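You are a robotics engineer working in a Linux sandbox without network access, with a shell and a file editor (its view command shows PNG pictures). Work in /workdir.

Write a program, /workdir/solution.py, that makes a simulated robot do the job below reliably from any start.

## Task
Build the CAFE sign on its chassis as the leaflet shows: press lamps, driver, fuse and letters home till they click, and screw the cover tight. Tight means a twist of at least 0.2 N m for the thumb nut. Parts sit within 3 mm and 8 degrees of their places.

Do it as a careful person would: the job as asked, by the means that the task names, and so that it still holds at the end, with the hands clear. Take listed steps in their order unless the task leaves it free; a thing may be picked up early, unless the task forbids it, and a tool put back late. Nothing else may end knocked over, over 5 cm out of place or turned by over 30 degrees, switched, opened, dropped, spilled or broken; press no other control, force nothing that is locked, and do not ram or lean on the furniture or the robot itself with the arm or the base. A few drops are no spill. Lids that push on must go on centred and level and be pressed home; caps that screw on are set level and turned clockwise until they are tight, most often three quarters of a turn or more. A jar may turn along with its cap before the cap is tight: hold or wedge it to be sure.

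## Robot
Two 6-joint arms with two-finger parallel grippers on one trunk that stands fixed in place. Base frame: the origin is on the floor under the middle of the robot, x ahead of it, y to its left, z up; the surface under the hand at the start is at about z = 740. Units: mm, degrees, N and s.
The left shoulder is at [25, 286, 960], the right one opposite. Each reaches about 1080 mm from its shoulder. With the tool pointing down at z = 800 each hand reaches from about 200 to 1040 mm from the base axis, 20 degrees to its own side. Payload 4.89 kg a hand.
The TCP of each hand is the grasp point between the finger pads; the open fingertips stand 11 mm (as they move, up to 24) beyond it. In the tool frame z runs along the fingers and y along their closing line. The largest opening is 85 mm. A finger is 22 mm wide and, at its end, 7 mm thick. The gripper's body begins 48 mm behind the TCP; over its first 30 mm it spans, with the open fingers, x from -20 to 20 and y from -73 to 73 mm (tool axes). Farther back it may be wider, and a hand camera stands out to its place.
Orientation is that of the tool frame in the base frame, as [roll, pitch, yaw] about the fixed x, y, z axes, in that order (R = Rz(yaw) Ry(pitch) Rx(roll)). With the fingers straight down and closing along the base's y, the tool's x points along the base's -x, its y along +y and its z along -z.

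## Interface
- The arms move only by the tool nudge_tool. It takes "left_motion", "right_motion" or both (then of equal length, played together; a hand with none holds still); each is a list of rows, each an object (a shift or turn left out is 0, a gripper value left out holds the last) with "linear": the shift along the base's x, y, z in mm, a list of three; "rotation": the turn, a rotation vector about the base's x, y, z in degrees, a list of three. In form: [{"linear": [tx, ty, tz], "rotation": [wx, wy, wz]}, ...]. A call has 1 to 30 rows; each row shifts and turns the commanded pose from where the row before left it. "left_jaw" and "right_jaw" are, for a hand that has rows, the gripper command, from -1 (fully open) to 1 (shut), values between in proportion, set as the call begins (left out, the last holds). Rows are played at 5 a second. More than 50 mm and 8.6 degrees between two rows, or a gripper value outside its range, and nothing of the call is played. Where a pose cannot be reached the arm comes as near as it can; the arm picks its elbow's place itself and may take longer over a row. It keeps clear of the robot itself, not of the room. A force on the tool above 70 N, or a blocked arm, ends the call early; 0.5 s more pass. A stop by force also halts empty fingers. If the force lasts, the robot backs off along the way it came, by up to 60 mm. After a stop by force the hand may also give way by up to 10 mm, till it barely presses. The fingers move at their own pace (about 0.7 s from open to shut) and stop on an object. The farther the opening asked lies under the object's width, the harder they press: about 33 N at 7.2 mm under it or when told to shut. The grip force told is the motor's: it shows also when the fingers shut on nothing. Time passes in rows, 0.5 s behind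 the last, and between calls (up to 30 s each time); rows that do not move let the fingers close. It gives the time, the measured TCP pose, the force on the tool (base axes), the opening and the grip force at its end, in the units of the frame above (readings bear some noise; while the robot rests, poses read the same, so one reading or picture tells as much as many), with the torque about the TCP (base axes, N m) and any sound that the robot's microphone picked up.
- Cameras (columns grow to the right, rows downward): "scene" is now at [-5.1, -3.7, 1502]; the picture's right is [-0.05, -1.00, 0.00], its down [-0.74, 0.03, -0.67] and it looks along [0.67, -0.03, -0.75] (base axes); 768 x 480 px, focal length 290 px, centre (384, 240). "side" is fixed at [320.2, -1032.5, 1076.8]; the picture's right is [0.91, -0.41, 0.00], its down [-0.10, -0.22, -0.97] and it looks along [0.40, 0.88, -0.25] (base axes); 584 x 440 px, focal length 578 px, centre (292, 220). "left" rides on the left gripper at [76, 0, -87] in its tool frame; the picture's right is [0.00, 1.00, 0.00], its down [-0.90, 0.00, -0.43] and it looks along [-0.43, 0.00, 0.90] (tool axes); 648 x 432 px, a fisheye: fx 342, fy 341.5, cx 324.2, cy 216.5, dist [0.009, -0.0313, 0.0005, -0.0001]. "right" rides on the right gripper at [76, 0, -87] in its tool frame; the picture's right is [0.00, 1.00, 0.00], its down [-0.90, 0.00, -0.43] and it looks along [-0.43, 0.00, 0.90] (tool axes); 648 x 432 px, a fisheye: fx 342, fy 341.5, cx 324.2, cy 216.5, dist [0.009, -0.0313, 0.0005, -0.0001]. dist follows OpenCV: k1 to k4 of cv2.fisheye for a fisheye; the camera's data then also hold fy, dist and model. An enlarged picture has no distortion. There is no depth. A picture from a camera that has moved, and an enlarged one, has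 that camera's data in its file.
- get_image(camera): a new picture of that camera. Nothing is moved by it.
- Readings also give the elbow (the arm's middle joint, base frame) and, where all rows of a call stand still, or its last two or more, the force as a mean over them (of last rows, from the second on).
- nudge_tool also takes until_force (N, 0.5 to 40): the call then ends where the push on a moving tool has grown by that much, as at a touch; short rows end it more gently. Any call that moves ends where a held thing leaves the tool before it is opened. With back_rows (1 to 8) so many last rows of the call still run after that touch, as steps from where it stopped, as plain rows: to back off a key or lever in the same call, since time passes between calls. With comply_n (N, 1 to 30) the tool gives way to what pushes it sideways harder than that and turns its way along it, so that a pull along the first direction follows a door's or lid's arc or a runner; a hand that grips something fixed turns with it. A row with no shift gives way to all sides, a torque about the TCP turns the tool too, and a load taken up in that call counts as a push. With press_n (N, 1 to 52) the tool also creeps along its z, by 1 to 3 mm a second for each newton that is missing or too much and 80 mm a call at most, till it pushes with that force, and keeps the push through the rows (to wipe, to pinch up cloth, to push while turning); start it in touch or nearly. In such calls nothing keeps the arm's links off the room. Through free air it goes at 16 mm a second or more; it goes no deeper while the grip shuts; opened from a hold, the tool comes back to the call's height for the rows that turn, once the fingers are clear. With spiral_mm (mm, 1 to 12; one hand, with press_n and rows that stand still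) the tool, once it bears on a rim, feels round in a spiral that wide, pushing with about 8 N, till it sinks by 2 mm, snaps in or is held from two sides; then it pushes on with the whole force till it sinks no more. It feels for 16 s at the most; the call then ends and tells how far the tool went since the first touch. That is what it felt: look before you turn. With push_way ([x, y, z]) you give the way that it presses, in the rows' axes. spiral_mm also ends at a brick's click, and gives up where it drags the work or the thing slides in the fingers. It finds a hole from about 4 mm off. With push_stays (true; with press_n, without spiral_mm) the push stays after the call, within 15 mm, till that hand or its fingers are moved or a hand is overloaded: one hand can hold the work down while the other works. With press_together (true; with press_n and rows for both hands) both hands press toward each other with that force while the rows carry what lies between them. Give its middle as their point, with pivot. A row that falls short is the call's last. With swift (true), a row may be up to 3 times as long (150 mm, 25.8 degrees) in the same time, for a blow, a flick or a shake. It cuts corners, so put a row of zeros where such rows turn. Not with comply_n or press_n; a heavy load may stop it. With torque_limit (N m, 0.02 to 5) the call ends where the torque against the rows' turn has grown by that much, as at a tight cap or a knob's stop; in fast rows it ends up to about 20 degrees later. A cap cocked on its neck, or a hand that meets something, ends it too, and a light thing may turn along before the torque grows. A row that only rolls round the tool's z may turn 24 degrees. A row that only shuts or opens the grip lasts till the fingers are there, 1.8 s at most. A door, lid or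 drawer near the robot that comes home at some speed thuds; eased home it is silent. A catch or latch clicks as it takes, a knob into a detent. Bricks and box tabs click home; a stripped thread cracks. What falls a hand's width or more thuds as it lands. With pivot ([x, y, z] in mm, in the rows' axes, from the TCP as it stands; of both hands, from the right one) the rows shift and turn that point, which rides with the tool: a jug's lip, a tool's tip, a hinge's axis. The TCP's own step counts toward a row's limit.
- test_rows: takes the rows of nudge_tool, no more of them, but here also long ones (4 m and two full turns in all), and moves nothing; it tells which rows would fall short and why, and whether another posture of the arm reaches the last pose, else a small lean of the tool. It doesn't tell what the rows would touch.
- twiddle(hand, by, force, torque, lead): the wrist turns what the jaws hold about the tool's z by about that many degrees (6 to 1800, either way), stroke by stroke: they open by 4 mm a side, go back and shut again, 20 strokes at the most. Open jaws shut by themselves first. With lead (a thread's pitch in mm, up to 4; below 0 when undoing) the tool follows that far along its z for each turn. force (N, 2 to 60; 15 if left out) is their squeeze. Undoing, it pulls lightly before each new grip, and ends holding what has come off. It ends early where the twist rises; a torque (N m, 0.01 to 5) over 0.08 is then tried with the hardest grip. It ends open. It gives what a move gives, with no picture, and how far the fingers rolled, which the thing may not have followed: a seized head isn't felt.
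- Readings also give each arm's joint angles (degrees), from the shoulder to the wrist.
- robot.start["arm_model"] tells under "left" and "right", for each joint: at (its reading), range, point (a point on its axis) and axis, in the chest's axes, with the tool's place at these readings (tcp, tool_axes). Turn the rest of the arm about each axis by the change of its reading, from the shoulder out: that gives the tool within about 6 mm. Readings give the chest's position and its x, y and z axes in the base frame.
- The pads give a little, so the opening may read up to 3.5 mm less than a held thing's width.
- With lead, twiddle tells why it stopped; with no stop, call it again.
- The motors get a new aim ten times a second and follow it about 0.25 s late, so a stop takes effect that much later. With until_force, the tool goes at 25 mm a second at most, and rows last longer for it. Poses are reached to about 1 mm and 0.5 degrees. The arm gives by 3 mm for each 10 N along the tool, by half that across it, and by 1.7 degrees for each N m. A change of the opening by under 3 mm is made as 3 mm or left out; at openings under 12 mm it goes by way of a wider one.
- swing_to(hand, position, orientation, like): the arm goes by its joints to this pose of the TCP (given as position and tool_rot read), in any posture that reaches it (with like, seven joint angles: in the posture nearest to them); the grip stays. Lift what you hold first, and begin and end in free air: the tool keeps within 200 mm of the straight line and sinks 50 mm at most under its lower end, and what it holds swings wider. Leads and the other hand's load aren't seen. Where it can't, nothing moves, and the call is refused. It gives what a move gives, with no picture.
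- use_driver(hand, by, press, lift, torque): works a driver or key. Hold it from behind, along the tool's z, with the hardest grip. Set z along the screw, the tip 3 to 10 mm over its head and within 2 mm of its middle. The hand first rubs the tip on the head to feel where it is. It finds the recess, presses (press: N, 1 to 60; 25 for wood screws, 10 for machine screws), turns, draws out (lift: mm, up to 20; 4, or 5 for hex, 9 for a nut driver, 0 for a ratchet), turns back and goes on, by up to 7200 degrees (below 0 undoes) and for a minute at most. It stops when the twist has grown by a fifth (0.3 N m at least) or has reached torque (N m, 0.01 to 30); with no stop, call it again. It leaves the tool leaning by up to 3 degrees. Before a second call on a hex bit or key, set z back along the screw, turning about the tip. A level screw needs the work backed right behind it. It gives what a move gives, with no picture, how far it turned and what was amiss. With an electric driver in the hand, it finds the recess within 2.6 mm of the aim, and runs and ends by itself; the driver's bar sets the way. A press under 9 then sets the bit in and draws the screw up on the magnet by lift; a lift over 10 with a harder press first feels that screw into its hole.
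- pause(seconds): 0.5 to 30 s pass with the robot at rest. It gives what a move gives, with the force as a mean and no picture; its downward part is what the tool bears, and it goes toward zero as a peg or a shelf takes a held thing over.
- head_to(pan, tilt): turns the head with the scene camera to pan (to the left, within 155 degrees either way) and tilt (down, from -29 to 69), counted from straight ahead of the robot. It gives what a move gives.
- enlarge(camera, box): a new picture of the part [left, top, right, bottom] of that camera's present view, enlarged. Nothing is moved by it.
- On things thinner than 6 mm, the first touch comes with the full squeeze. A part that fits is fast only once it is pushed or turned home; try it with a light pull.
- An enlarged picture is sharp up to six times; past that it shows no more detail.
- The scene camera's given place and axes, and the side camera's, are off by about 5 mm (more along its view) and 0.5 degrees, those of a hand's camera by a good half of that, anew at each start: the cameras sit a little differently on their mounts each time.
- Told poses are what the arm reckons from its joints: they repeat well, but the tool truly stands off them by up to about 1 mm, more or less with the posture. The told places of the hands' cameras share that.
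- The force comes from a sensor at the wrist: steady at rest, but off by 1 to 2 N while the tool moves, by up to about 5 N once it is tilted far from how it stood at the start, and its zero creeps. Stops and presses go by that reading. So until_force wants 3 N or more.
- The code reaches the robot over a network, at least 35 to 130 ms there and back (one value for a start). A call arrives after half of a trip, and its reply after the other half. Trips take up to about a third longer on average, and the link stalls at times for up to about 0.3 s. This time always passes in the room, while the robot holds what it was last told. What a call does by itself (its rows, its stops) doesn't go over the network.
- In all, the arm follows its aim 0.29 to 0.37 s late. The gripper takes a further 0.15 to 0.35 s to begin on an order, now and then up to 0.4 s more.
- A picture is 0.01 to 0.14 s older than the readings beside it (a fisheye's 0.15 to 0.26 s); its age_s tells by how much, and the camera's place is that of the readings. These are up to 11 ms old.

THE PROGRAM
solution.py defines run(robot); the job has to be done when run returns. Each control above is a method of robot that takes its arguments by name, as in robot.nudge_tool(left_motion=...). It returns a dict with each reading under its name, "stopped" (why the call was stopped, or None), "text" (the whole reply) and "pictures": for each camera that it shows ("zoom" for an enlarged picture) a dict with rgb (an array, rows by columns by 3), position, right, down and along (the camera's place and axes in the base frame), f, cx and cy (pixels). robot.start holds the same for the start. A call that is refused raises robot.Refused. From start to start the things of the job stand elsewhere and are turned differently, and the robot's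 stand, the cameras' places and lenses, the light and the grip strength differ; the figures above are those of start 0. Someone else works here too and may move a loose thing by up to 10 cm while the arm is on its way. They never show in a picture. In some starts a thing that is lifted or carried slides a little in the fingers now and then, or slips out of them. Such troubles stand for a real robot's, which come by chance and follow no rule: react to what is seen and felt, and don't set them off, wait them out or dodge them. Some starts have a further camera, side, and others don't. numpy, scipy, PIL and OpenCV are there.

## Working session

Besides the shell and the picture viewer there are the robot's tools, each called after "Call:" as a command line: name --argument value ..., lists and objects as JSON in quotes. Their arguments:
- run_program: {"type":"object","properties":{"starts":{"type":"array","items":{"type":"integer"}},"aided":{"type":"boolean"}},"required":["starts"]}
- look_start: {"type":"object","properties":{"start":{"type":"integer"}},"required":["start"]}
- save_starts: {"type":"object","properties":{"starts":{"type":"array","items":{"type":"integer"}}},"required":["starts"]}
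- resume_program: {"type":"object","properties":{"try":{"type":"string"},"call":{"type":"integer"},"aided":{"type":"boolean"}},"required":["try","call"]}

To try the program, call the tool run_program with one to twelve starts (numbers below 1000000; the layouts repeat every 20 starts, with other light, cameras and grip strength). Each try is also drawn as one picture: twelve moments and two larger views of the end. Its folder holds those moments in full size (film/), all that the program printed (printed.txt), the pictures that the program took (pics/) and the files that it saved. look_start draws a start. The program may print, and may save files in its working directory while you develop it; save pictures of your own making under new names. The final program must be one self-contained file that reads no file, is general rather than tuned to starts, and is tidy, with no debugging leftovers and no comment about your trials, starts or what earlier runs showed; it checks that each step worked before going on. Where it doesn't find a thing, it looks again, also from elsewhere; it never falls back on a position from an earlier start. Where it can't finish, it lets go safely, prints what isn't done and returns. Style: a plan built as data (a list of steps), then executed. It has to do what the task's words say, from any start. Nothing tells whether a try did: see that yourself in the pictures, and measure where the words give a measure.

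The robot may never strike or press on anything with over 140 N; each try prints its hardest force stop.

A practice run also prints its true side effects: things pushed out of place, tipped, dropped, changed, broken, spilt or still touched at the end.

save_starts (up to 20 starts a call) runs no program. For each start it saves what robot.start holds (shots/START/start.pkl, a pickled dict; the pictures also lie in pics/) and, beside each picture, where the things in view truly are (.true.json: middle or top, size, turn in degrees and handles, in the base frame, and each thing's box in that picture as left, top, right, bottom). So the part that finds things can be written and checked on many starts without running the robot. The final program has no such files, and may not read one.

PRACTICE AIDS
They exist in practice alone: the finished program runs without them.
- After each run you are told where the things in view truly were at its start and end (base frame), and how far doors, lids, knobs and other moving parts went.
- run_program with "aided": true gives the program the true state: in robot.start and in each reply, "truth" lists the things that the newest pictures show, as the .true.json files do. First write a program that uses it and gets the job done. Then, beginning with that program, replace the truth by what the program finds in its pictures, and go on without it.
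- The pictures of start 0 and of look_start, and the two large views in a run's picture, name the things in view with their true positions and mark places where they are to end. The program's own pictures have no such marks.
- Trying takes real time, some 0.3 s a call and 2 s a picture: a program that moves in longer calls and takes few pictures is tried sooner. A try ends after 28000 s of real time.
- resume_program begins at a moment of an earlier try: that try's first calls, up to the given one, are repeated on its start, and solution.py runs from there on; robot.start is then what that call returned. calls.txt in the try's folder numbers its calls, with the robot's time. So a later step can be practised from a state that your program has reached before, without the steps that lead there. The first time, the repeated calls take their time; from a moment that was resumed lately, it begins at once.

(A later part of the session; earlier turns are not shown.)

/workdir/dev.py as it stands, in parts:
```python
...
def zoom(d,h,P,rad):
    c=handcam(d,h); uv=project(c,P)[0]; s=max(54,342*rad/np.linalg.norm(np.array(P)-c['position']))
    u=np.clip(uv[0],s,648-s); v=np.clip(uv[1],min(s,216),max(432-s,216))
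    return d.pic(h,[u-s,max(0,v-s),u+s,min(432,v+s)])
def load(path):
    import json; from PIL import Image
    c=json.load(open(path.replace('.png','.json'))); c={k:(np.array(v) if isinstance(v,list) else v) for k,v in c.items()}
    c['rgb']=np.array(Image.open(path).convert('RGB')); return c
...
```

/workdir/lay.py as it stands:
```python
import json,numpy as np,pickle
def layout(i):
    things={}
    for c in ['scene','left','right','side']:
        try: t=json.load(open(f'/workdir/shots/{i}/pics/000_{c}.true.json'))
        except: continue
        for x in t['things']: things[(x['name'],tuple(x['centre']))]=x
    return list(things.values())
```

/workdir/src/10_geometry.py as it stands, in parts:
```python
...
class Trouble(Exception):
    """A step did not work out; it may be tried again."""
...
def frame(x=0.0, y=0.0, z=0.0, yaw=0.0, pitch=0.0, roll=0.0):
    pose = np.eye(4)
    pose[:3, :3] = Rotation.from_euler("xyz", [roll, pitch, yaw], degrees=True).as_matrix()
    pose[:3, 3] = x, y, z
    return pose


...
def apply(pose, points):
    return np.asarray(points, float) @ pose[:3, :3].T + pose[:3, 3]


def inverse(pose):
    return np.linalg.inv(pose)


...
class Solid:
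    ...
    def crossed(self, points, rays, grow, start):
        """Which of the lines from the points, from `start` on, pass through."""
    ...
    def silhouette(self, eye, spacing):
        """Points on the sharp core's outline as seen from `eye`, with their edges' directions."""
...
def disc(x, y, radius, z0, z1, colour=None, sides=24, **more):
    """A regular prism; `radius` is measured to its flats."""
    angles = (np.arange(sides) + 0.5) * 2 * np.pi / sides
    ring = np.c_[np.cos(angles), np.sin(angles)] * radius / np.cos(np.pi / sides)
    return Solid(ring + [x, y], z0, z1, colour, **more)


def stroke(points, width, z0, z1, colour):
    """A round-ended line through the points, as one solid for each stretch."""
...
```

View /workdir/v/a.png

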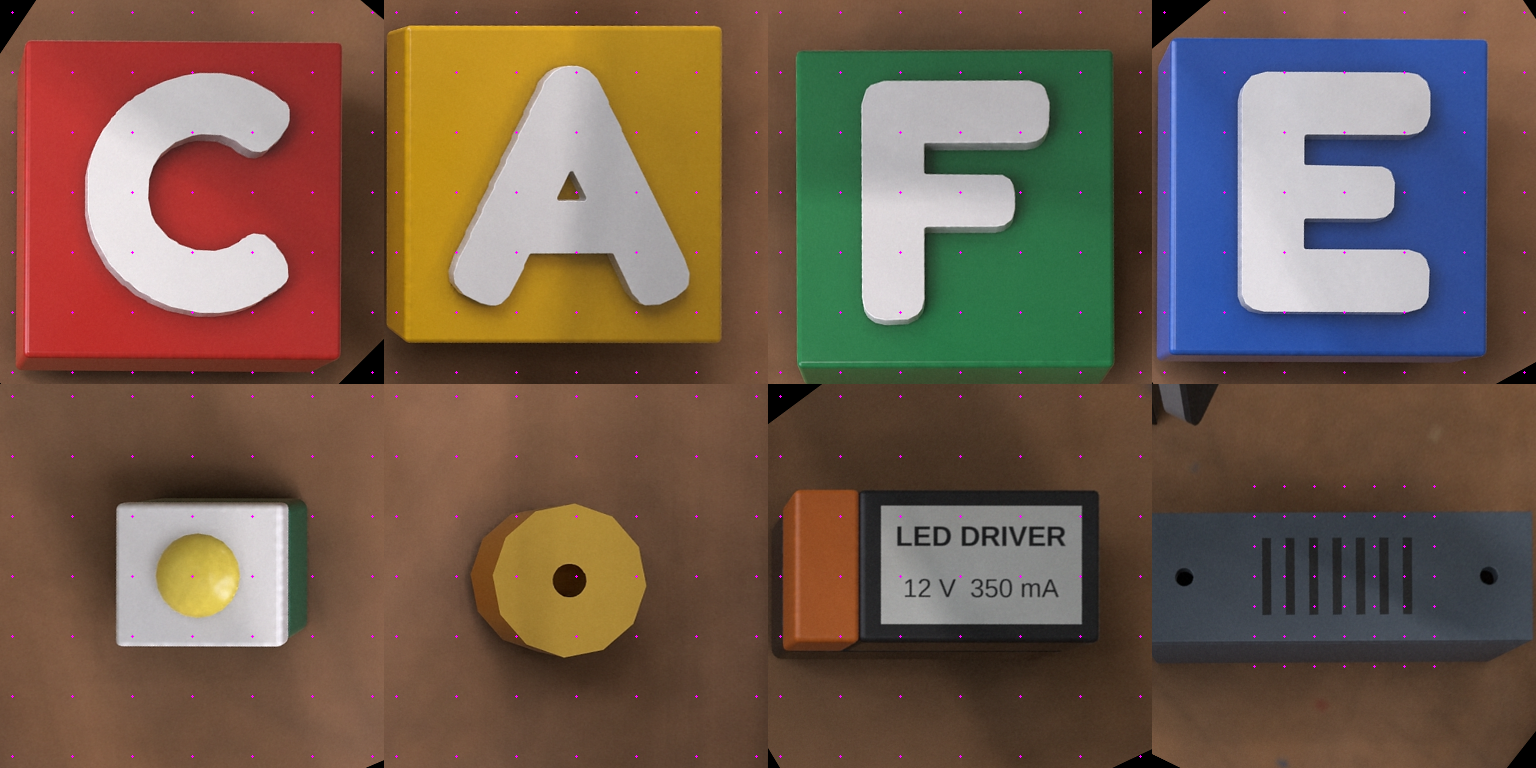

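```bash
cd /workdir; cat > src/20_models.py <<'E'
# ---------------------------------------------------------------- the kit
# A part's frame lies at the middle of its foot. The chassis's x runs the way
# the sign reads, its y from the cover to the letters, and its z = 0 is the table.

DECK = 22.0
BAYS = (-108.0, -36.0, 36.0, 108.0)
BAY_Y, SERVICE_Y = 30.0, -42.0
STUDS = (-52.0, 52.0)
DRIVER_X, FUSE_X = -16.0, 29.0


def chassis_solids():
    solids = [box(0, 0, 310, 138, 0, DECK, "grey", bevel=1.0),
              disc(FUSE_X, SERVICE_Y, 11, DECK, DECK + 8, "black")]
    for side in (-1, 1):
        solids.append(box(DRIVER_X + side * 27.2, SERVICE_Y, 0.8, 28, DECK, DECK, "black"))
        solids.append(box(DRIVER_X, SERVICE_Y + side * 14.2, 54, 0.8, DECK, DECK, "black"))
        solids.append(disc(side * STUDS[1], SERVICE_Y, 2.5, DECK, 64, "grey", sides=8, traced=False))
    for x in BAYS:
        solids.append(box(x, BAY_Y, 47.3, 47.3, DECK, DECK + 4, "white", traced=False))
        for side in (-1, 1):
            solids.append(box(x + side * 20.3, BAY_Y, 3, 8, DECK, 44, "white", traced=False))
    return solids


def letter_solids(colour, strokes):
    solids = [box(0, 0, 47.4, 47.4, 0, 6, colour, traced=False), box(0, 0, 54, 54, 6, 18, colour, bevel=0.8)]
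    return solids + [piece for line in strokes for piece in stroke(line, 10.3, 18, 20, "white")]


def collar_solids():
    return [wall for side in (-25.5, 25.5) for wall in (box(side, 0, 3, 54, 0, 28, "black", bevel=0.3),
                                                        box(0, side, 54, 3, 0, 28, "black", bevel=0.3))]


def cover_solids():
    vents = [box(x, 0, 3, 26, 28, 28, "black") for x in range(-24, 25, 8)]
    holes = [disc(x, 0, 3, 28, 28, "black", sides=12) for x in STUDS]
    return [box(0, 0, 134, 44, 0, 28, "slate")] + vents + holes


@dataclass(eq=False)
class Kind:
    """A sort of part: its looks, how it is gripped and how it goes in."""
    name: str
    count: int
    solids: list
    period: int          # it fits the same after this turn; 0 if it is round
    grips: dict          # turn of the tool against the part -> width between the fingers
    grip_height: float   # of the fingertips over the part's foot
    rim: float           # height over its seat at which a badly aimed part comes to rest
    clicks: bool = False

    @property
    def height(self):
        return max(solid.z1 for solid in self.solids)

    @property
    def radius(self):
        return max(np.hypot(*solid.outline.T).max() for solid in self.solids)


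def square_grips(width, length=None):
    return {0: width, 180: width} | ({90: length, 270: length} if length else {})


def round_grips(width, step):
    return {turn: width for turn in range(0, 360, step)}


def letter(name, colour, strokes):
    return Kind(name, 1, letter_solids(colour, strokes), 360, square_grips(54, 54), 8.5, 6, clicks=True)


C_ARC = [(3.5 + 15 * np.cos(a), 15 * np.sin(a)) for a in np.radians(np.linspace(52, 308, 9))]
LETTERS = (
    letter("letter C", "red", [C_ARC]),
    letter("letter A", "yellow", [[(-15, -15), (0, 15), (15, -15)], [(-9, -6), (9, -6)]]),
    letter("letter F", "green", [[(-10.5, -15), (-10.5, 15), (10.5, 15)], [(-10.5, 0), (5, 0)]]),
    letter("letter E", "blue", [[(11, -15), (-11, -15), (-11, 15), (11, 15)], [(-11, 0), (5, 0)]]),
)
CHASSIS = Kind("chassis", 1, chassis_solids(), 360, {}, 0, 0)
COVER = Kind("cover", 1, cover_solids(), 180, square_grips(44), 14, 42)
COLLAR = Kind("collar", 4, collar_solids(), 90, square_grips(54, 54), 13, 4)
DRIVER = Kind("driver", 1, [box(0, 0, 52, 26, 0, 18, "black", bevel=0.8),
                            box(3.6, 0, 34.4, 20.4, 18, 18, "white"),
                            box(-21, 0, 10.4, 26.4, 9, 19, "orange", bevel=0.8)],
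              360, square_grips(26), 4, 8, clicks=True)
LAMP = Kind("lamp", 4, [box(0, 0, 27.4, 23.4, 0, 10, "green", bevel=0.8),
                        box(0, 0, 28, 24, 10, 13, "white", bevel=0.8),
                        disc(0, 0, 6.9, 13, 13.6, "lemon")],
            180, square_grips(24, 28), 3.5, 7, clicks=True)
NUT = Kind("nut", 2, [disc(0, 0, 7, 0, 5, "brass", traced=False),
                      disc(0, 0, 12.07, 5, 16, "brass", sides=12),
                      disc(0, 0, 2.75, 16, 16, "black", sides=12)],
           30, round_grips(24, 30), 5, 14)
FUSE = Kind("fuse", 1, [disc(0, 0, 7, 0, 6, traced=False), disc(0, 0, 7, 6, 23, "red", bevel=0.8)],
            0, round_grips(14, 30), 11, 8, clicks=True)
PARTS = (COVER, *LETTERS, COLLAR, DRIVER, LAMP, NUT, FUSE)


@dataclass(eq=False)
class Thing:
    kind: Kind
    pose: np.ndarray
    score: float = 1.0

    @property
    def body(self):
        return [(solid, self.pose) for solid in self.kind.solids]


def fingertip(opening):
    """How far the fingertips stand beyond the TCP; the fingers swing on links as they shut."""
    return np.sqrt(57.5 ** 2 - (opening / 2 - 5.7) ** 2) - 33.5


def hand_solids(opening):
    """The hand in the tool's frame: fingers, knuckles, body, camera and wrist."""
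    tip, half = fingertip(opening), opening / 2
    solids = [box(0, 0, 40, 146, -95, -48), box(0, 0, 78, 78, -300, -78),
              box(-45, 0, 24, 40, -128, -82), box(76, 0, 64, 34, -130, -76)]
    for side in (-1, 1):
        solids += [box(0, side * (half + 3.75), 22, 7.5, tip - 38, tip),
                   box(0, side * (half + 7), 22, 14, tip - 38, tip - 7),
                   box(0, side * (half + 16), 30, 32, -50, tip - 35)]
    return solids


E
cat > src/30_vision.py <<'E'
# ---------------------------------------------------------------- vision

# The paints as they look when the table is balanced to its own entry.
PAINTS = {
    "table": (150, 105, 75), "white": (225, 222, 222), "grey": (160, 162, 170), "black": (38, 34, 33),
    "slate": (90, 102, 120), "red": (200, 48, 46), "yellow": (225, 170, 30), "green": (48, 135, 80),
    "blue": (55, 95, 195), "orange": (210, 110, 45), "lemon": (230, 210, 90), "brass": (165, 125, 40),
}
# Blends of red, green and blue in which a paint stands out from what lies around it.
KEYS = {
    "white": (0.2, 0.3, 0.5), "grey": (-0.7, 0, 1), "black": (-0.33, -0.33, -0.33), "slate": (-1, 0, 0.3),
    "red": (1, -1, 0), "yellow": (0.5, 0.5, -1), "green": (-1, 0.7, 0), "blue": (-1, 0, 1),
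    "orange": (1, 0, -1), "lemon": (0.5, 0.5, -1), "brass": (0.3, 0.7, -1),
}


class View:
    """An enlarged picture with its pinhole camera; `mount` corrects the camera's told pose."""

    def __init__(self, picture, mount=np.eye(4)):
        self.rgb = np.asarray(picture["rgb"], np.float32)
        self.focal, self.centre = picture["f"], np.array([picture["cx"], picture["cy"]]) - 0.5
        self.told = np.eye(4)
        axes = np.array([picture["right"], picture["down"], picture["along"]]).T
        self.told[:3, :3] = Rotation.from_matrix(axes).as_matrix()
        self.told[:3, 3] = picture["position"]
        self.pose = self.told @ mount

    @property
    def eye(self):
        return self.pose[:3, 3]

    def project(self, points, pose=None):
        local = apply(inverse(self.pose if pose is None else pose), points)
        return self.centre + self.focal * local[..., :2] / np.maximum(local[..., 2:], 1.0)

    def inside(self, pixels, margin=1.0):
        return np.all((pixels > margin) & (pixels < np.array(self.rgb.shape[1::-1]) - 1 - margin), axis=-1)

    def sample(self, pixels):
        pixels = np.asarray(pixels, np.float32)
        return cv2.remap(self.rgb, pixels, None, cv2.INTER_LINEAR, borderMode=cv2.BORDER_REPLICATE)


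def hidden(points, eye, body, grow, start=0.6):
    """Which points have one of the body's (solid, pose) pairs between them and the eye."""
    rays = eye - points
    rays /= np.linalg.norm(rays, axis=1)[:, None]
    blocked = np.zeros(len(points), bool)
    for solid, pose in body:
        back = inverse(pose)
        blocked |= solid.crossed(apply(back, points), rays @ back[:3, :3].T, grow, start)
    return blocked


@dataclass
class Edges:
    """Points of a model's outline, and the lines of a picture on which they were found."""
    view: View
    points: np.ndarray
    normals: np.ndarray
    offsets: np.ndarray
    scale: np.ndarray    # mm for each pixel
    sought: int

    def errors(self, pose, camera=None):
        pixels = self.view.project(apply(pose, self.points), camera)
        return (np.sum(pixels * self.normals, 1) - self.offsets) * self.scale


def outline_of(view, body, pose, screens, spacing):
    """The visible outline of the body, whose solids' poses are given relative to `pose`."""
    placed = [(solid, pose @ offset) for solid, offset in body]
    rows = []
    for solid, at in placed:
        if not solid.traced:
            continue
        points, directions = solid.silhouette(apply(inverse(at), view.eye), spacing)
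        points, directions = apply(at, points), directions @ at[:3, :3].T
        outward = np.cross(directions, view.eye - points)
        outward /= np.linalg.norm(outward, axis=1)[:, None]
        points = points + outward * solid.bevel
        others = [pair for pair in placed if pair[0] is not solid or pair[1] is not at]
        beyond = points + 0.8 * outward + [0, 0, 0.05]
        clear = ~hidden(beyond, view.eye, [o for o in others if o[0].z1 > o[0].z0], 0.0, start=2.0)
        clear &= ~hidden(beyond, view.eye, [o for o in others if o[0].colour == solid.colour], 0.0, start=-40.0)
        rows.append(np.c_[points, directions, np.tile(KEYS[solid.colour], (len(points), 1))][clear])
    rows = np.vstack(rows)
    rows = rows[view.inside(view.project(rows[:, :3]), 6) & ~hidden(rows[:, :3], view.eye, screens, 2.0, start=3.0)]
    return rows[:, :3], rows[:, 3:6], rows[:, 6:]


def trace(view, body, pose, reach, screens=(), spacing=1.5):
    """Finds the picture's edge within `reach` mm of each visible point of the body's outline."""
    points, directions, keys = outline_of(view, body, pose, screens, spacing)
    if len(points) < 12:
        raise Trouble("too little of the thing is in view")
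    pixels = view.project(points)
    along = view.project(points + 0.1 * directions) - pixels
    along /= np.linalg.norm(along, axis=1)[:, None] + 1e-9
    normals = np.c_[-along[:, 1], along[:, 0]]
    scale = apply(inverse(view.pose), points)[:, 2] / view.focal
    span = np.maximum(reach / scale, 2.5)
    steps = np.arange(-np.ceil(span.max()) - 3, np.ceil(span.max()) + 3.1, 0.5)
    lines = pixels[:, None] + steps[None, :, None] * normals[:, None]
    colours = sum(view.sample(lines + aside * along[:, None]) for aside in (-2, -1, 0, 1, 2)) / 5
    drop = -2 * ndimage.gaussian_filter1d(np.einsum("nsc,nc->ns", colours, keys), 1.6, axis=1, order=1)
    peaks = (drop > np.roll(drop, 1, 1)) & (drop >= np.roll(drop, -1, 1)) & (np.abs(steps) <= span[:, None])
    best = np.argmax(np.where(peaks, drop * np.exp(-(steps / span[:, None]) ** 2), 0), axis=1).clip(1, len(steps) - 2)
    rows = np.arange(len(points))
    left, top, right = (drop[rows, best + i] for i in (-1, 0, 1))
    found = peaks[rows, best] & (top > 2.5)
    place = steps[best] + 0.25 * (right - left) / np.maximum(2 * top - left - right, 1e-6)
    offsets = np.sum(pixels * normals, 1) + place
    return Edges(view, apply(inverse(pose), points)[found], normals[found], offsets[found], scale[found], len(points))


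def solve(errors, doubts, tolerance):
    """The changes, of about the given sizes, that best explain edges good to `tolerance` mm."""
    doubts = np.array(doubts, float)
    change = np.zeros(len(doubts))
    for _ in range(4):
        weights = 1 / np.sqrt(1 + (errors(change * doubts) / tolerance) ** 2) / (4 * tolerance)
        change = least_squares(lambda c: np.r_[errors(c * doubts) * weights, c], change, method="lm").x
    return change * doubts


def refine(view, body, guess, doubts, reaches, screens=(), spacing=1.5):
    """Fits a pose to the picture's edges. Gives it with the share of the outline that agrees."""
    pose = guess
    for reach in reaches:
        edges = trace(view, body, pose, reach, screens, spacing)
        start = pose
        pose = guess @ frame(*solve(lambda c: edges.errors(guess @ frame(*c)), doubts, reach / 5))
    limit = np.maximum(0.4, edges.scale)
    return pose, np.sum(np.abs(edges.errors(pose)) < limit) / edges.sought


E
cat > build.sh <<'E'
cd /workdir; cat src/*.py > ${1:-core.py}
E
sh build.sh; cat > dv.py <<'E'
import glob,json,pickle,time,sys
from core import *
from dev import load
from lay import layout
from PIL import Image
I=np.eye(4)
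def zooms(run): return sorted(glob.glob(f'/workdir/runs/{run}/pics/*zoom.png'))
def own(kind): return [(s,I) for s in kind.solids]
def toolof(view): # tool pose from told camera
    C=np.eye(4); C[:3,:3]=np.array([[0,1,0],[-.9033,0,-.429],[-.429,0,.9033]]).T; C[:3,3]=[76.5,0,-86.6]
    return view.told@inverse(C)
def hand(tool,w): return [(s,tool) for s in hand_solids(w)[4:]+hand_solids(w)[:1]]
def draw(view,items,screens=(),reach=1.0,img=None):
    im=np.ascontiguousarray(view.rgb.clip(0,255).astype(np.uint8)) if img is None else img
    for body,pose,scr in items:
        p,_,_=outline_of(view,body,pose,scr,1.5)
        for u in view.project(p): cv2.circle(im,(int(round(u[0]*16)),int(round(u[1]*16))),12,(255,0,255),-1,cv2.LINE_AA,4)
    return im
def save(ims,cols,scale=1,out='/workdir/v/a.png'):
    ims=[cv2.resize(np.asarray(i).clip(0,255).astype(np.uint8),None,fx=scale,fy=scale,interpolation=cv2.INTER_AREA) for i in ims]
    w=max(i.shape[1] for i in ims);h=max(i.shape[0] for i in ims)
    W=Image.new('RGB',(w*cols,h*((len(ims)+cols-1)//cols)))
    for j,i in enumerate(ims): W.paste(Image.fromarray(i),((j%cols)*w,(j//cols)*h))
    W.save(out)
def six(T): return np.round(np.r_[T[:3,3],Rotation.from_matrix(T[:3,:3]).as_euler('xyz',degrees=True)[::-1]],2)
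def calib(views,pose,body,reaches=(6,3,1.5,.8,.6),w=85):
    mount=I; guess=pose
    for reach in reaches:
        for v in views: v.pose=v.told@mount
        E=[trace(v,body,pose,reach,hand(toolof(v),w),2.0) for v in views]
        c=solve(lambda c:np.concatenate([e.errors(guess@frame(c[0],c[1],0,c[2]),e.view.told@frame(*c[3:])) for e in E]),[10,10,3,3,3,3,.4,.4,.4],reach/5)
        pose=guess@frame(c[0],c[1],0,c[2]); mount=frame(*c[3:])
    for v in views: v.pose=v.told@mount
    return pose,mount,E
E
cat > t1.py <<'E'
from dv import *
np.set_printoptions(suppress=True,linewidth=150)
ims=[]
for s in (0,2,4,6,8,9,13,18):
    Z=zooms(f'009_start{s}'); ch=[t for t in layout(s) if 'chassis' in t['name']][0]
    views=[View(load(z)) for z in Z[3:6]]; t=time.time()
    pose,mount,E=calib(views,frame(*ch['centre'][:2],TABLE,ch['yaw']),own(CHASSIS))
    print(s,ch['centre'],ch['yaw'],six(pose)[:4],six(mount),[(len(e.points),e.sought,round(float(np.median(np.abs(e.errors(pose)))),2)) for e in E],round(time.time()-t,1))
    v=View(load(Z[6]),mount)
    for vv in views+[v]:
        p,q=refine(vv,own(CHASSIS),pose,[3,3,3,1,.3,.3],(1.5,.8,.6),hand(toolof(vv),85)); print('     ',six(inverse(pose)@p),round(q,2))
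    if s in(0,): ims+=[draw(v,[(own(CHASSIS),pose,hand(toolof(v),85))]) for v in (views[1],v)]
save(ims,2)
E
python3 t1.py
```

```text
0 [744.0, -122.0, 772.0] -92.0 [ 743.29 -121.4   740.    -91.77] [-0.45 -0.98 -2.16 -0.01 -0.08 -0.23] [(627, 627, 0.18), (653, 653, 0.31), (648, 648, 0.52)] 1.4
      [-0.32 -0.15 -0.41  0.05 -0.28 -0.3 ] 0.89
      [-0.2   0.04 -0.55  0.03  0.05 -0.08] 0.89
      [ 0.26 -0.53 -0.2   0.04  0.26 -0.09] 0.9
      [-0.23 -0.35 -0.63  0.12  0.25 -0.02] 0.75
2 [788.0, -105.0, 772.0] -90.0 [ 787.62 -104.52  740.    -90.17] [ 0.28 -1.82 -2.93 -0.03 -0.24 -0.38] [(645, 645, 0.18), (636, 636, 0.41), (648, 648, 0.58)] 1.4
      [-0.24  0.01 -0.26 -0.07 -0.19 -0.08] 0.89
      [-0.36  0.2  -0.08 -0.05  0.02 -0.1 ] 0.84
      [ 0.22 -0.54 -0.11 -0.07  0.15  0.05] 0.89
      [ 0.08 -0.4  -0.42 -0.07  0.12  0.1 ] 0.75
4 [777.0, 89.0, 772.0] -81.0 [776.64  89.1  740.   -80.65] [-0.76 -0.92  0.78 -0.01 -0.05 -0.28] [(645, 645, 0.26), (638, 638, 0.39), (609, 609, 0.57)] 1.3
      [-0.45  0.04 -0.25  0.14 -0.27 -0.19] 0.86
      [-0.12 -0.43  0.14  0.11 -0.03 -0.12] 0.88
      [ 0.09 -0.66  0.03  0.04  0.04 -0.1 ] 0.89
      [-0.87  0.07 -1.83  0.31  0.39 -0.09] 0.79
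6 [880.0, 15.0, 772.0] -82.0 [881.58  14.77 740.   -82.1 ] [ 0.75 -0.17 -2.42  0.04  0.11 -0.25] [(597, 597, 0.56), (554, 555, 0.53), (617, 617, 0.67)] 1.4
      [-0.16 -0.25 -0.35 -0.01 -0.03 -0.57] 0.89
      [ 0.09  0.75 -1.   -0.08 -0.03 -0.02] 0.77
      [ 0.33  0.9  -0.74 -0.3  -0.07 -0.33] 0.88
      [ 0.64  1.28  0.18 -0.27 -0.33  0.05] 0.85
8 [748.0, -66.0, 772.0] -91.0 [748.59 -67.28 740.   -90.83] [-0.58 -2.21 -0.25  0.05 -0.02  0.11] [(634, 634, 0.15), (660, 660, 0.2), (648, 648, 0.13)] 1.4
      [-0.07 -0.12 -0.02 -0.04 -0.1  -0.1 ] 0.89
      [ 0.02  0.28 -0.06 -0.01  0.02 -0.21] 0.89
      [ 0.16 -0.01 -0.13 -0.01  0.08  0.01] 0.88
      [-0.25  0.18 -0.25 -0.01 -0.02  0.1 ] 0.75
9 [881.0, 128.0, 772.0] 77.0 [881.84 127.86 740.    77.08] [-0.25 -0.43  2.04  0.08  0.21  0.09] [(593, 593, 0.33), (548, 550, 1.37), (601, 601, 0.6)] 1.4
      [-0.31  0.12  0.76  0.11  0.03  0.23] 0.86
      [ 0.35 -0.46 -0.26 -0.28 -0.14 -0.06] 0.39
      [-0.04 -0.52  0.13  0.07 -0.04  0.15] 0.83
      [ 0.53 -0.6   0.39  0.09 -0.    0.05] 0.98
13 [706.0, 79.0, 772.0] -72.0 [706.92  80.27 740.   -72.08] [-1.08  3.05 -2.47 -0.08 -0.25  0.27] [(647, 647, 0.14), (630, 630, 0.1), (603, 603, 0.61)] 1.3
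      [-0.05  0.09 -0.2   0.01 -0.03 -0.02] 0.85
      [-0.33 -0.08  0.35  0.   -0.02 -0.17] 0.88
      [-0.02 -0.49  0.2  -0.07  0.1  -0.16] 0.88
      [-1.05  0.21 -1.59  0.19  0.33 -0.27] 0.78
18 [768.0, -148.0, 772.0] 84.0 [ 768.81 -149.77  740.     83.59] [-0.17 -0.73 -5.62 -0.02  0.02 -0.  ] [(609, 609, 0.12), (634, 634, 0.4), (645, 645, 0.16)] 1.3
      [-0.37 -0.03 -0.23 -0.04  0.   -0.08] 0.84
      [-0.14 -0.56 -0.38 -0.09 -0.01  0.28] 0.89
      [-0.08 -0.06 -0.28 -0.02  0.15  0.14] 0.89
      [ 0.1  -0.26 -0.67 -0.05  0.2   0.11] 0.75
```

View /workdir/v/a.png

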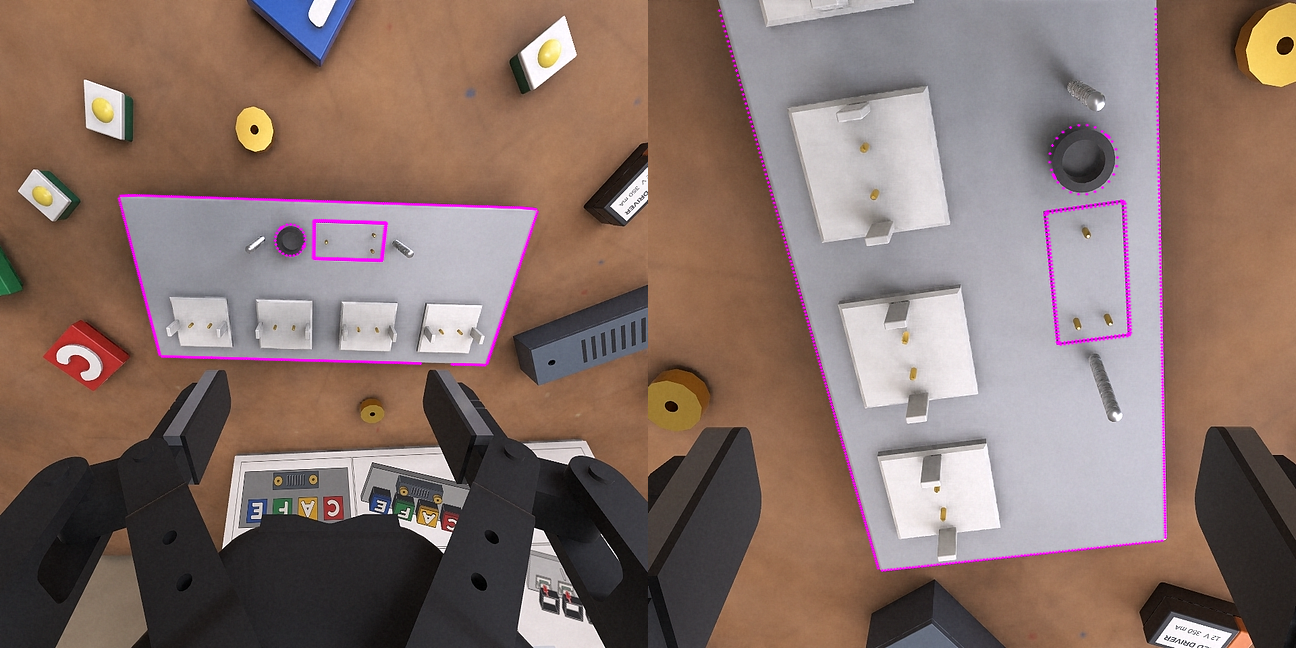

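```bash
cd /workdir; ls; nproc; free -g
```

```text
__pycache__
build.sh
core.py
dev.py
dv.py
he0.pkl
lay.py
lock
mont.py
pics
runs
shots
solution.py
src
start0
t1.py
tri.py
v
2
               total        used        free      shared  buff/cache   available
Mem:               3           0           3           0           0           3
Swap:              0           0           0
```

```bash
cd /workdir; cat src/10_geometry.py src/20_models.py
```

```text
"""Builds the CAFE sign: lamps, driver, fuse, collars, letters, cover, thumb nuts.

The head camera surveys the table, the hand cameras measure each part and the
chassis just before they meet, and touch and sound confirm that a part is home.
Units are mm, degrees, N and s; poses are 4 x 4 matrices in the base frame.
"""
from dataclasses import dataclass, field

import cv2
import numpy as np
from scipy import ndimage
from scipy.optimize import least_squares
from scipy.spatial.transform import Rotation

TABLE = 740.0


class Trouble(Exception):
    """A step did not work out; it may be tried again."""


# ---------------------------------------------------------------- geometry

def frame(x=0.0, y=0.0, z=0.0, yaw=0.0, pitch=0.0, roll=0.0):
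    pose = np.eye(4)
    pose[:3, :3] = Rotation.from_euler("xyz", [roll, pitch, yaw], degrees=True).as_matrix()
    pose[:3, 3] = x, y, z
    return pose


def shifted(pose, x=0.0, y=0.0, z=0.0):
    """The pose moved along the base's axes."""
    moved = pose.copy()
    moved[:3, 3] += x, y, z
    return moved


def apply(pose, points):
    return np.asarray(points, float) @ pose[:3, :3].T + pose[:3, 3]


def inverse(pose):
    return np.linalg.inv(pose)


def yaw_of(pose):
    """The turn about the vertical, read from the y axis so that pitch does not matter."""
    return np.degrees(np.arctan2(-pose[0, 1], pose[1, 1]))


def wrap(angle, period=360.0):
    return (angle + period / 2) % period - period / 2


def apart(a, b):
    """The distance of two poses, seen from above."""
    return float(np.hypot(*(a[:2, 3] - b[:2, 3])))


class Solid:
    """An upright convex prism of one colour, with edges rounded by `bevel`."""

    def __init__(self, outline, z0, z1, colour=None, bevel=0.0, traced=True):
        self.outline = np.array(outline, float)
        self.z0, self.z1, self.colour, self.bevel, self.traced = z0, z1, colour, bevel, traced
        sides = np.roll(self.outline, -1, 0) - self.outline
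        self.normals = np.c_[sides[:, 1], -sides[:, 0]] / np.hypot(*sides.T)[:, None]
        self.planes = np.vstack([np.c_[self.normals, np.zeros(len(sides))], [[0, 0, 1], [0, 0, -1]]])
        self.limits = np.r_[np.sum(self.normals * self.outline, 1), z1, -z0]
        self.corners = np.vstack([np.c_[self.outline, np.full(len(sides), z)] for z in (z0, z1)])

    def distance(self, points):
        """How far the points are outside, at least."""
        return np.max(points @ self.planes.T - self.limits, axis=-1)

    def crossed(self, points, rays, grow, start):
        """Which of the lines from the points, from `start` on, pass through."""
        room = self.limits + grow - points @ self.planes.T
        pace = rays @ self.planes.T
        at = room / np.where(np.abs(pace) < 1e-9, 1e-9, pace)
        enter = np.max(np.where(pace < -1e-9, at, -np.inf), axis=1)
        leave = np.min(np.where(pace < -1e-9, np.inf, at), axis=1)
        return np.maximum(enter, start) < leave

    def silhouette(self, eye, spacing):
        """Points on the sharp core's outline as seen from `eye`, with their edges' directions."""
        before = np.roll(self.normals, 1, 0)
        mitre = (self.normals + before) / (1 + np.sum(self.normals * before, 1))[:, None]
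        core = self.outline - self.bevel * mitre
        low, high = self.z0 + self.bevel, self.z1 - self.bevel
        facing = np.sum((eye[:2] - core) * self.normals, 1) > 0
        edges = []
        for i, (a, b) in enumerate(zip(core, np.roll(core, -1, 0))):
            z = low if facing[i] else high
            edges.append(([*a, z], [*b, z]))
            if facing[i] != facing[i - 1] and high - low > spacing:
                edges.append(([*a, low], [*a, high]) if facing[i - 1] else ([*a, high], [*a, low]))
        points, directions = [], []
        for a, b in np.array(edges):
            length = np.linalg.norm(b - a)
            count = max(1, int(length / spacing))
            points.append(a + (np.arange(count)[:, None] + 0.5) / count * (b - a))
            directions.append(np.tile((b - a) / length, (count, 1)))
        return np.vstack(points), np.vstack(directions)


def box(x, y, length, width, z0, z1, colour=None, **more):
    corners = np.array([[1, 1], [-1, 1], [-1, -1], [1, -1]]) * [length / 2, width / 2]
    return Solid(corners + [x, y], z0, z1, colour, **more)


def disc(x, y, radius, z0, z1, colour=None, sides=24, **more):
    """A regular prism; `radius` is measured to its flats."""
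    angles = (np.arange(sides) + 0.5) * 2 * np.pi / sides
    ring = np.c_[np.cos(angles), np.sin(angles)] * radius / np.cos(np.pi / sides)
    return Solid(ring + [x, y], z0, z1, colour, **more)


def stroke(points, width, z0, z1, colour):
    """A round-ended line through the points, as one solid for each stretch."""
    solids = []
    for a, b in zip(np.array(points[:-1], float), np.array(points[1:], float)):
        angles = np.arctan2(*(b - a)[::-1]) + np.linspace(-np.pi / 2, np.pi / 2, 6)
        cap = np.c_[np.cos(angles), np.sin(angles)] * width / 2
        solids.append(Solid(np.vstack([b + cap, a - cap]), z0, z1, colour, traced=False))
    return solids


# ---------------------------------------------------------------- the kit
# A part's frame lies at the middle of its foot. The chassis's x runs the way
# the sign reads, its y from the cover to the letters, and its z = 0 is the table.

DECK = 22.0
BAYS = (-108.0, -36.0, 36.0, 108.0)
BAY_Y, SERVICE_Y = 30.0, -42.0
STUDS = (-52.0, 52.0)
DRIVER_X, FUSE_X = -16.0, 29.0


def chassis_solids():
    solids = [box(0, 0, 310, 138, 0, DECK, "grey", bevel=1.0),
              disc(FUSE_X, SERVICE_Y, 11, DECK, DECK + 8, "black")]
    for side in (-1, 1):
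        solids.append(box(DRIVER_X + side * 27.2, SERVICE_Y, 0.8, 28, DECK, DECK, "black"))
        solids.append(box(DRIVER_X, SERVICE_Y + side * 14.2, 54, 0.8, DECK, DECK, "black"))
        solids.append(disc(side * STUDS[1], SERVICE_Y, 2.5, DECK, 64, "grey", sides=8, traced=False))
    for x in BAYS:
        solids.append(box(x, BAY_Y, 47.3, 47.3, DECK, DECK + 4, "white", traced=False))
        for side in (-1, 1):
            solids.append(box(x + side * 20.3, BAY_Y, 3, 8, DECK, 44, "white", traced=False))
    return solids


def letter_solids(colour, strokes):
    solids = [box(0, 0, 47.4, 47.4, 0, 6, colour, traced=False), box(0, 0, 54, 54, 6, 18, colour, bevel=0.8)]
    return solids + [piece for line in strokes for piece in stroke(line, 10.3, 18, 20, "white")]


def collar_solids():
    return [wall for side in (-25.5, 25.5) for wall in (box(side, 0, 3, 54, 0, 28, "black", bevel=0.3),
                                                        box(0, side, 54, 3, 0, 28, "black", bevel=0.3))]


def cover_solids():
    vents = [box(x, 0, 3, 26, 28, 28, "black") for x in range(-24, 25, 8)]
    holes = [disc(x, 0, 3, 28, 28, "black", sides=12) for x in STUDS]
    return [box(0, 0, 134, 44, 0, 28, "slate")] + vents + holes


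@dataclass(eq=False)
class Kind:
    """A sort of part: its looks, how it is gripped and how it goes in."""
    name: str
    count: int
    solids: list
    period: int          # it fits the same after this turn; 0 if it is round
    grips: dict          # turn of the tool against the part -> width between the fingers
    grip_height: float   # of the fingertips over the part's foot
    rim: float           # height over its seat at which a badly aimed part comes to rest
    clicks: bool = False

    @property
    def height(self):
        return max(solid.z1 for solid in self.solids)

    @property
    def radius(self):
        return max(np.hypot(*solid.outline.T).max() for solid in self.solids)


def square_grips(width, length=None):
    return {0: width, 180: width} | ({90: length, 270: length} if length else {})


def round_grips(width, step):
    return {turn: width for turn in range(0, 360, step)}


def letter(name, colour, strokes):
    return Kind(name, 1, letter_solids(colour, strokes), 360, square_grips(54, 54), 8.5, 6, clicks=True)


C_ARC = [(3.5 + 15 * np.cos(a), 15 * np.sin(a)) for a in np.radians(np.linspace(52, 308, 9))]
LETTERS = (
    letter("letter C", "red", [C_ARC]),
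    letter("letter A", "yellow", [[(-15, -15), (0, 15), (15, -15)], [(-9, -6), (9, -6)]]),
    letter("letter F", "green", [[(-10.5, -15), (-10.5, 15), (10.5, 15)], [(-10.5, 0), (5, 0)]]),
    letter("letter E", "blue", [[(11, -15), (-11, -15), (-11, 15), (11, 15)], [(-11, 0), (5, 0)]]),
)
CHASSIS = Kind("chassis", 1, chassis_solids(), 360, {}, 0, 0)
COVER = Kind("cover", 1, cover_solids(), 180, square_grips(44), 14, 42)
COLLAR = Kind("collar", 4, collar_solids(), 90, square_grips(54, 54), 13, 4)
DRIVER = Kind("driver", 1, [box(0, 0, 52, 26, 0, 18, "black", bevel=0.8),
                            box(3.6, 0, 34.4, 20.4, 18, 18, "white"),
                            box(-21, 0, 10.4, 26.4, 9, 19, "orange", bevel=0.8)],
              360, square_grips(26), 4, 8, clicks=True)
LAMP = Kind("lamp", 4, [box(0, 0, 27.4, 23.4, 0, 10, "green", bevel=0.8),
                        box(0, 0, 28, 24, 10, 13, "white", bevel=0.8),
                        disc(0, 0, 6.9, 13, 13.6, "lemon")],
            180, square_grips(24, 28), 3.5, 7, clicks=True)
NUT = Kind("nut", 2, [disc(0, 0, 7, 0, 5, "brass", traced=False),
                      disc(0, 0, 12.07, 5, 16, "brass", sides=12),
                      disc(0, 0, 2.75, 16, 16, "black", sides=12)],
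           30, round_grips(24, 30), 5, 14)
FUSE = Kind("fuse", 1, [disc(0, 0, 7, 0, 6, traced=False), disc(0, 0, 7, 6, 23, "red", bevel=0.8)],
            0, round_grips(14, 30), 11, 8, clicks=True)
PARTS = (COVER, *LETTERS, COLLAR, DRIVER, LAMP, NUT, FUSE)


@dataclass(eq=False)
class Thing:
    kind: Kind
    pose: np.ndarray
    score: float = 1.0

    @property
    def body(self):
        return [(solid, self.pose) for solid in self.kind.solids]


def fingertip(opening):
    """How far the fingertips stand beyond the TCP; the fingers swing on links as they shut."""
    return np.sqrt(57.5 ** 2 - (opening / 2 - 5.7) ** 2) - 33.5


def hand_solids(opening):
    """The hand in the tool's frame: fingers, knuckles, body, camera and wrist."""
    tip, half = fingertip(opening), opening / 2
    solids = [box(0, 0, 40, 146, -95, -48), box(0, 0, 78, 78, -300, -78),
              box(-45, 0, 24, 40, -128, -82), box(76, 0, 64, 34, -130, -76)]
    for side in (-1, 1):
        solids += [box(0, side * (half + 3.75), 22, 7.5, tip - 38, tip),
                   box(0, side * (half + 7), 22, 14, tip - 38, tip - 7),
                   box(0, side * (half + 16), 30, 32, -50, tip - 35)]
    return solids
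```

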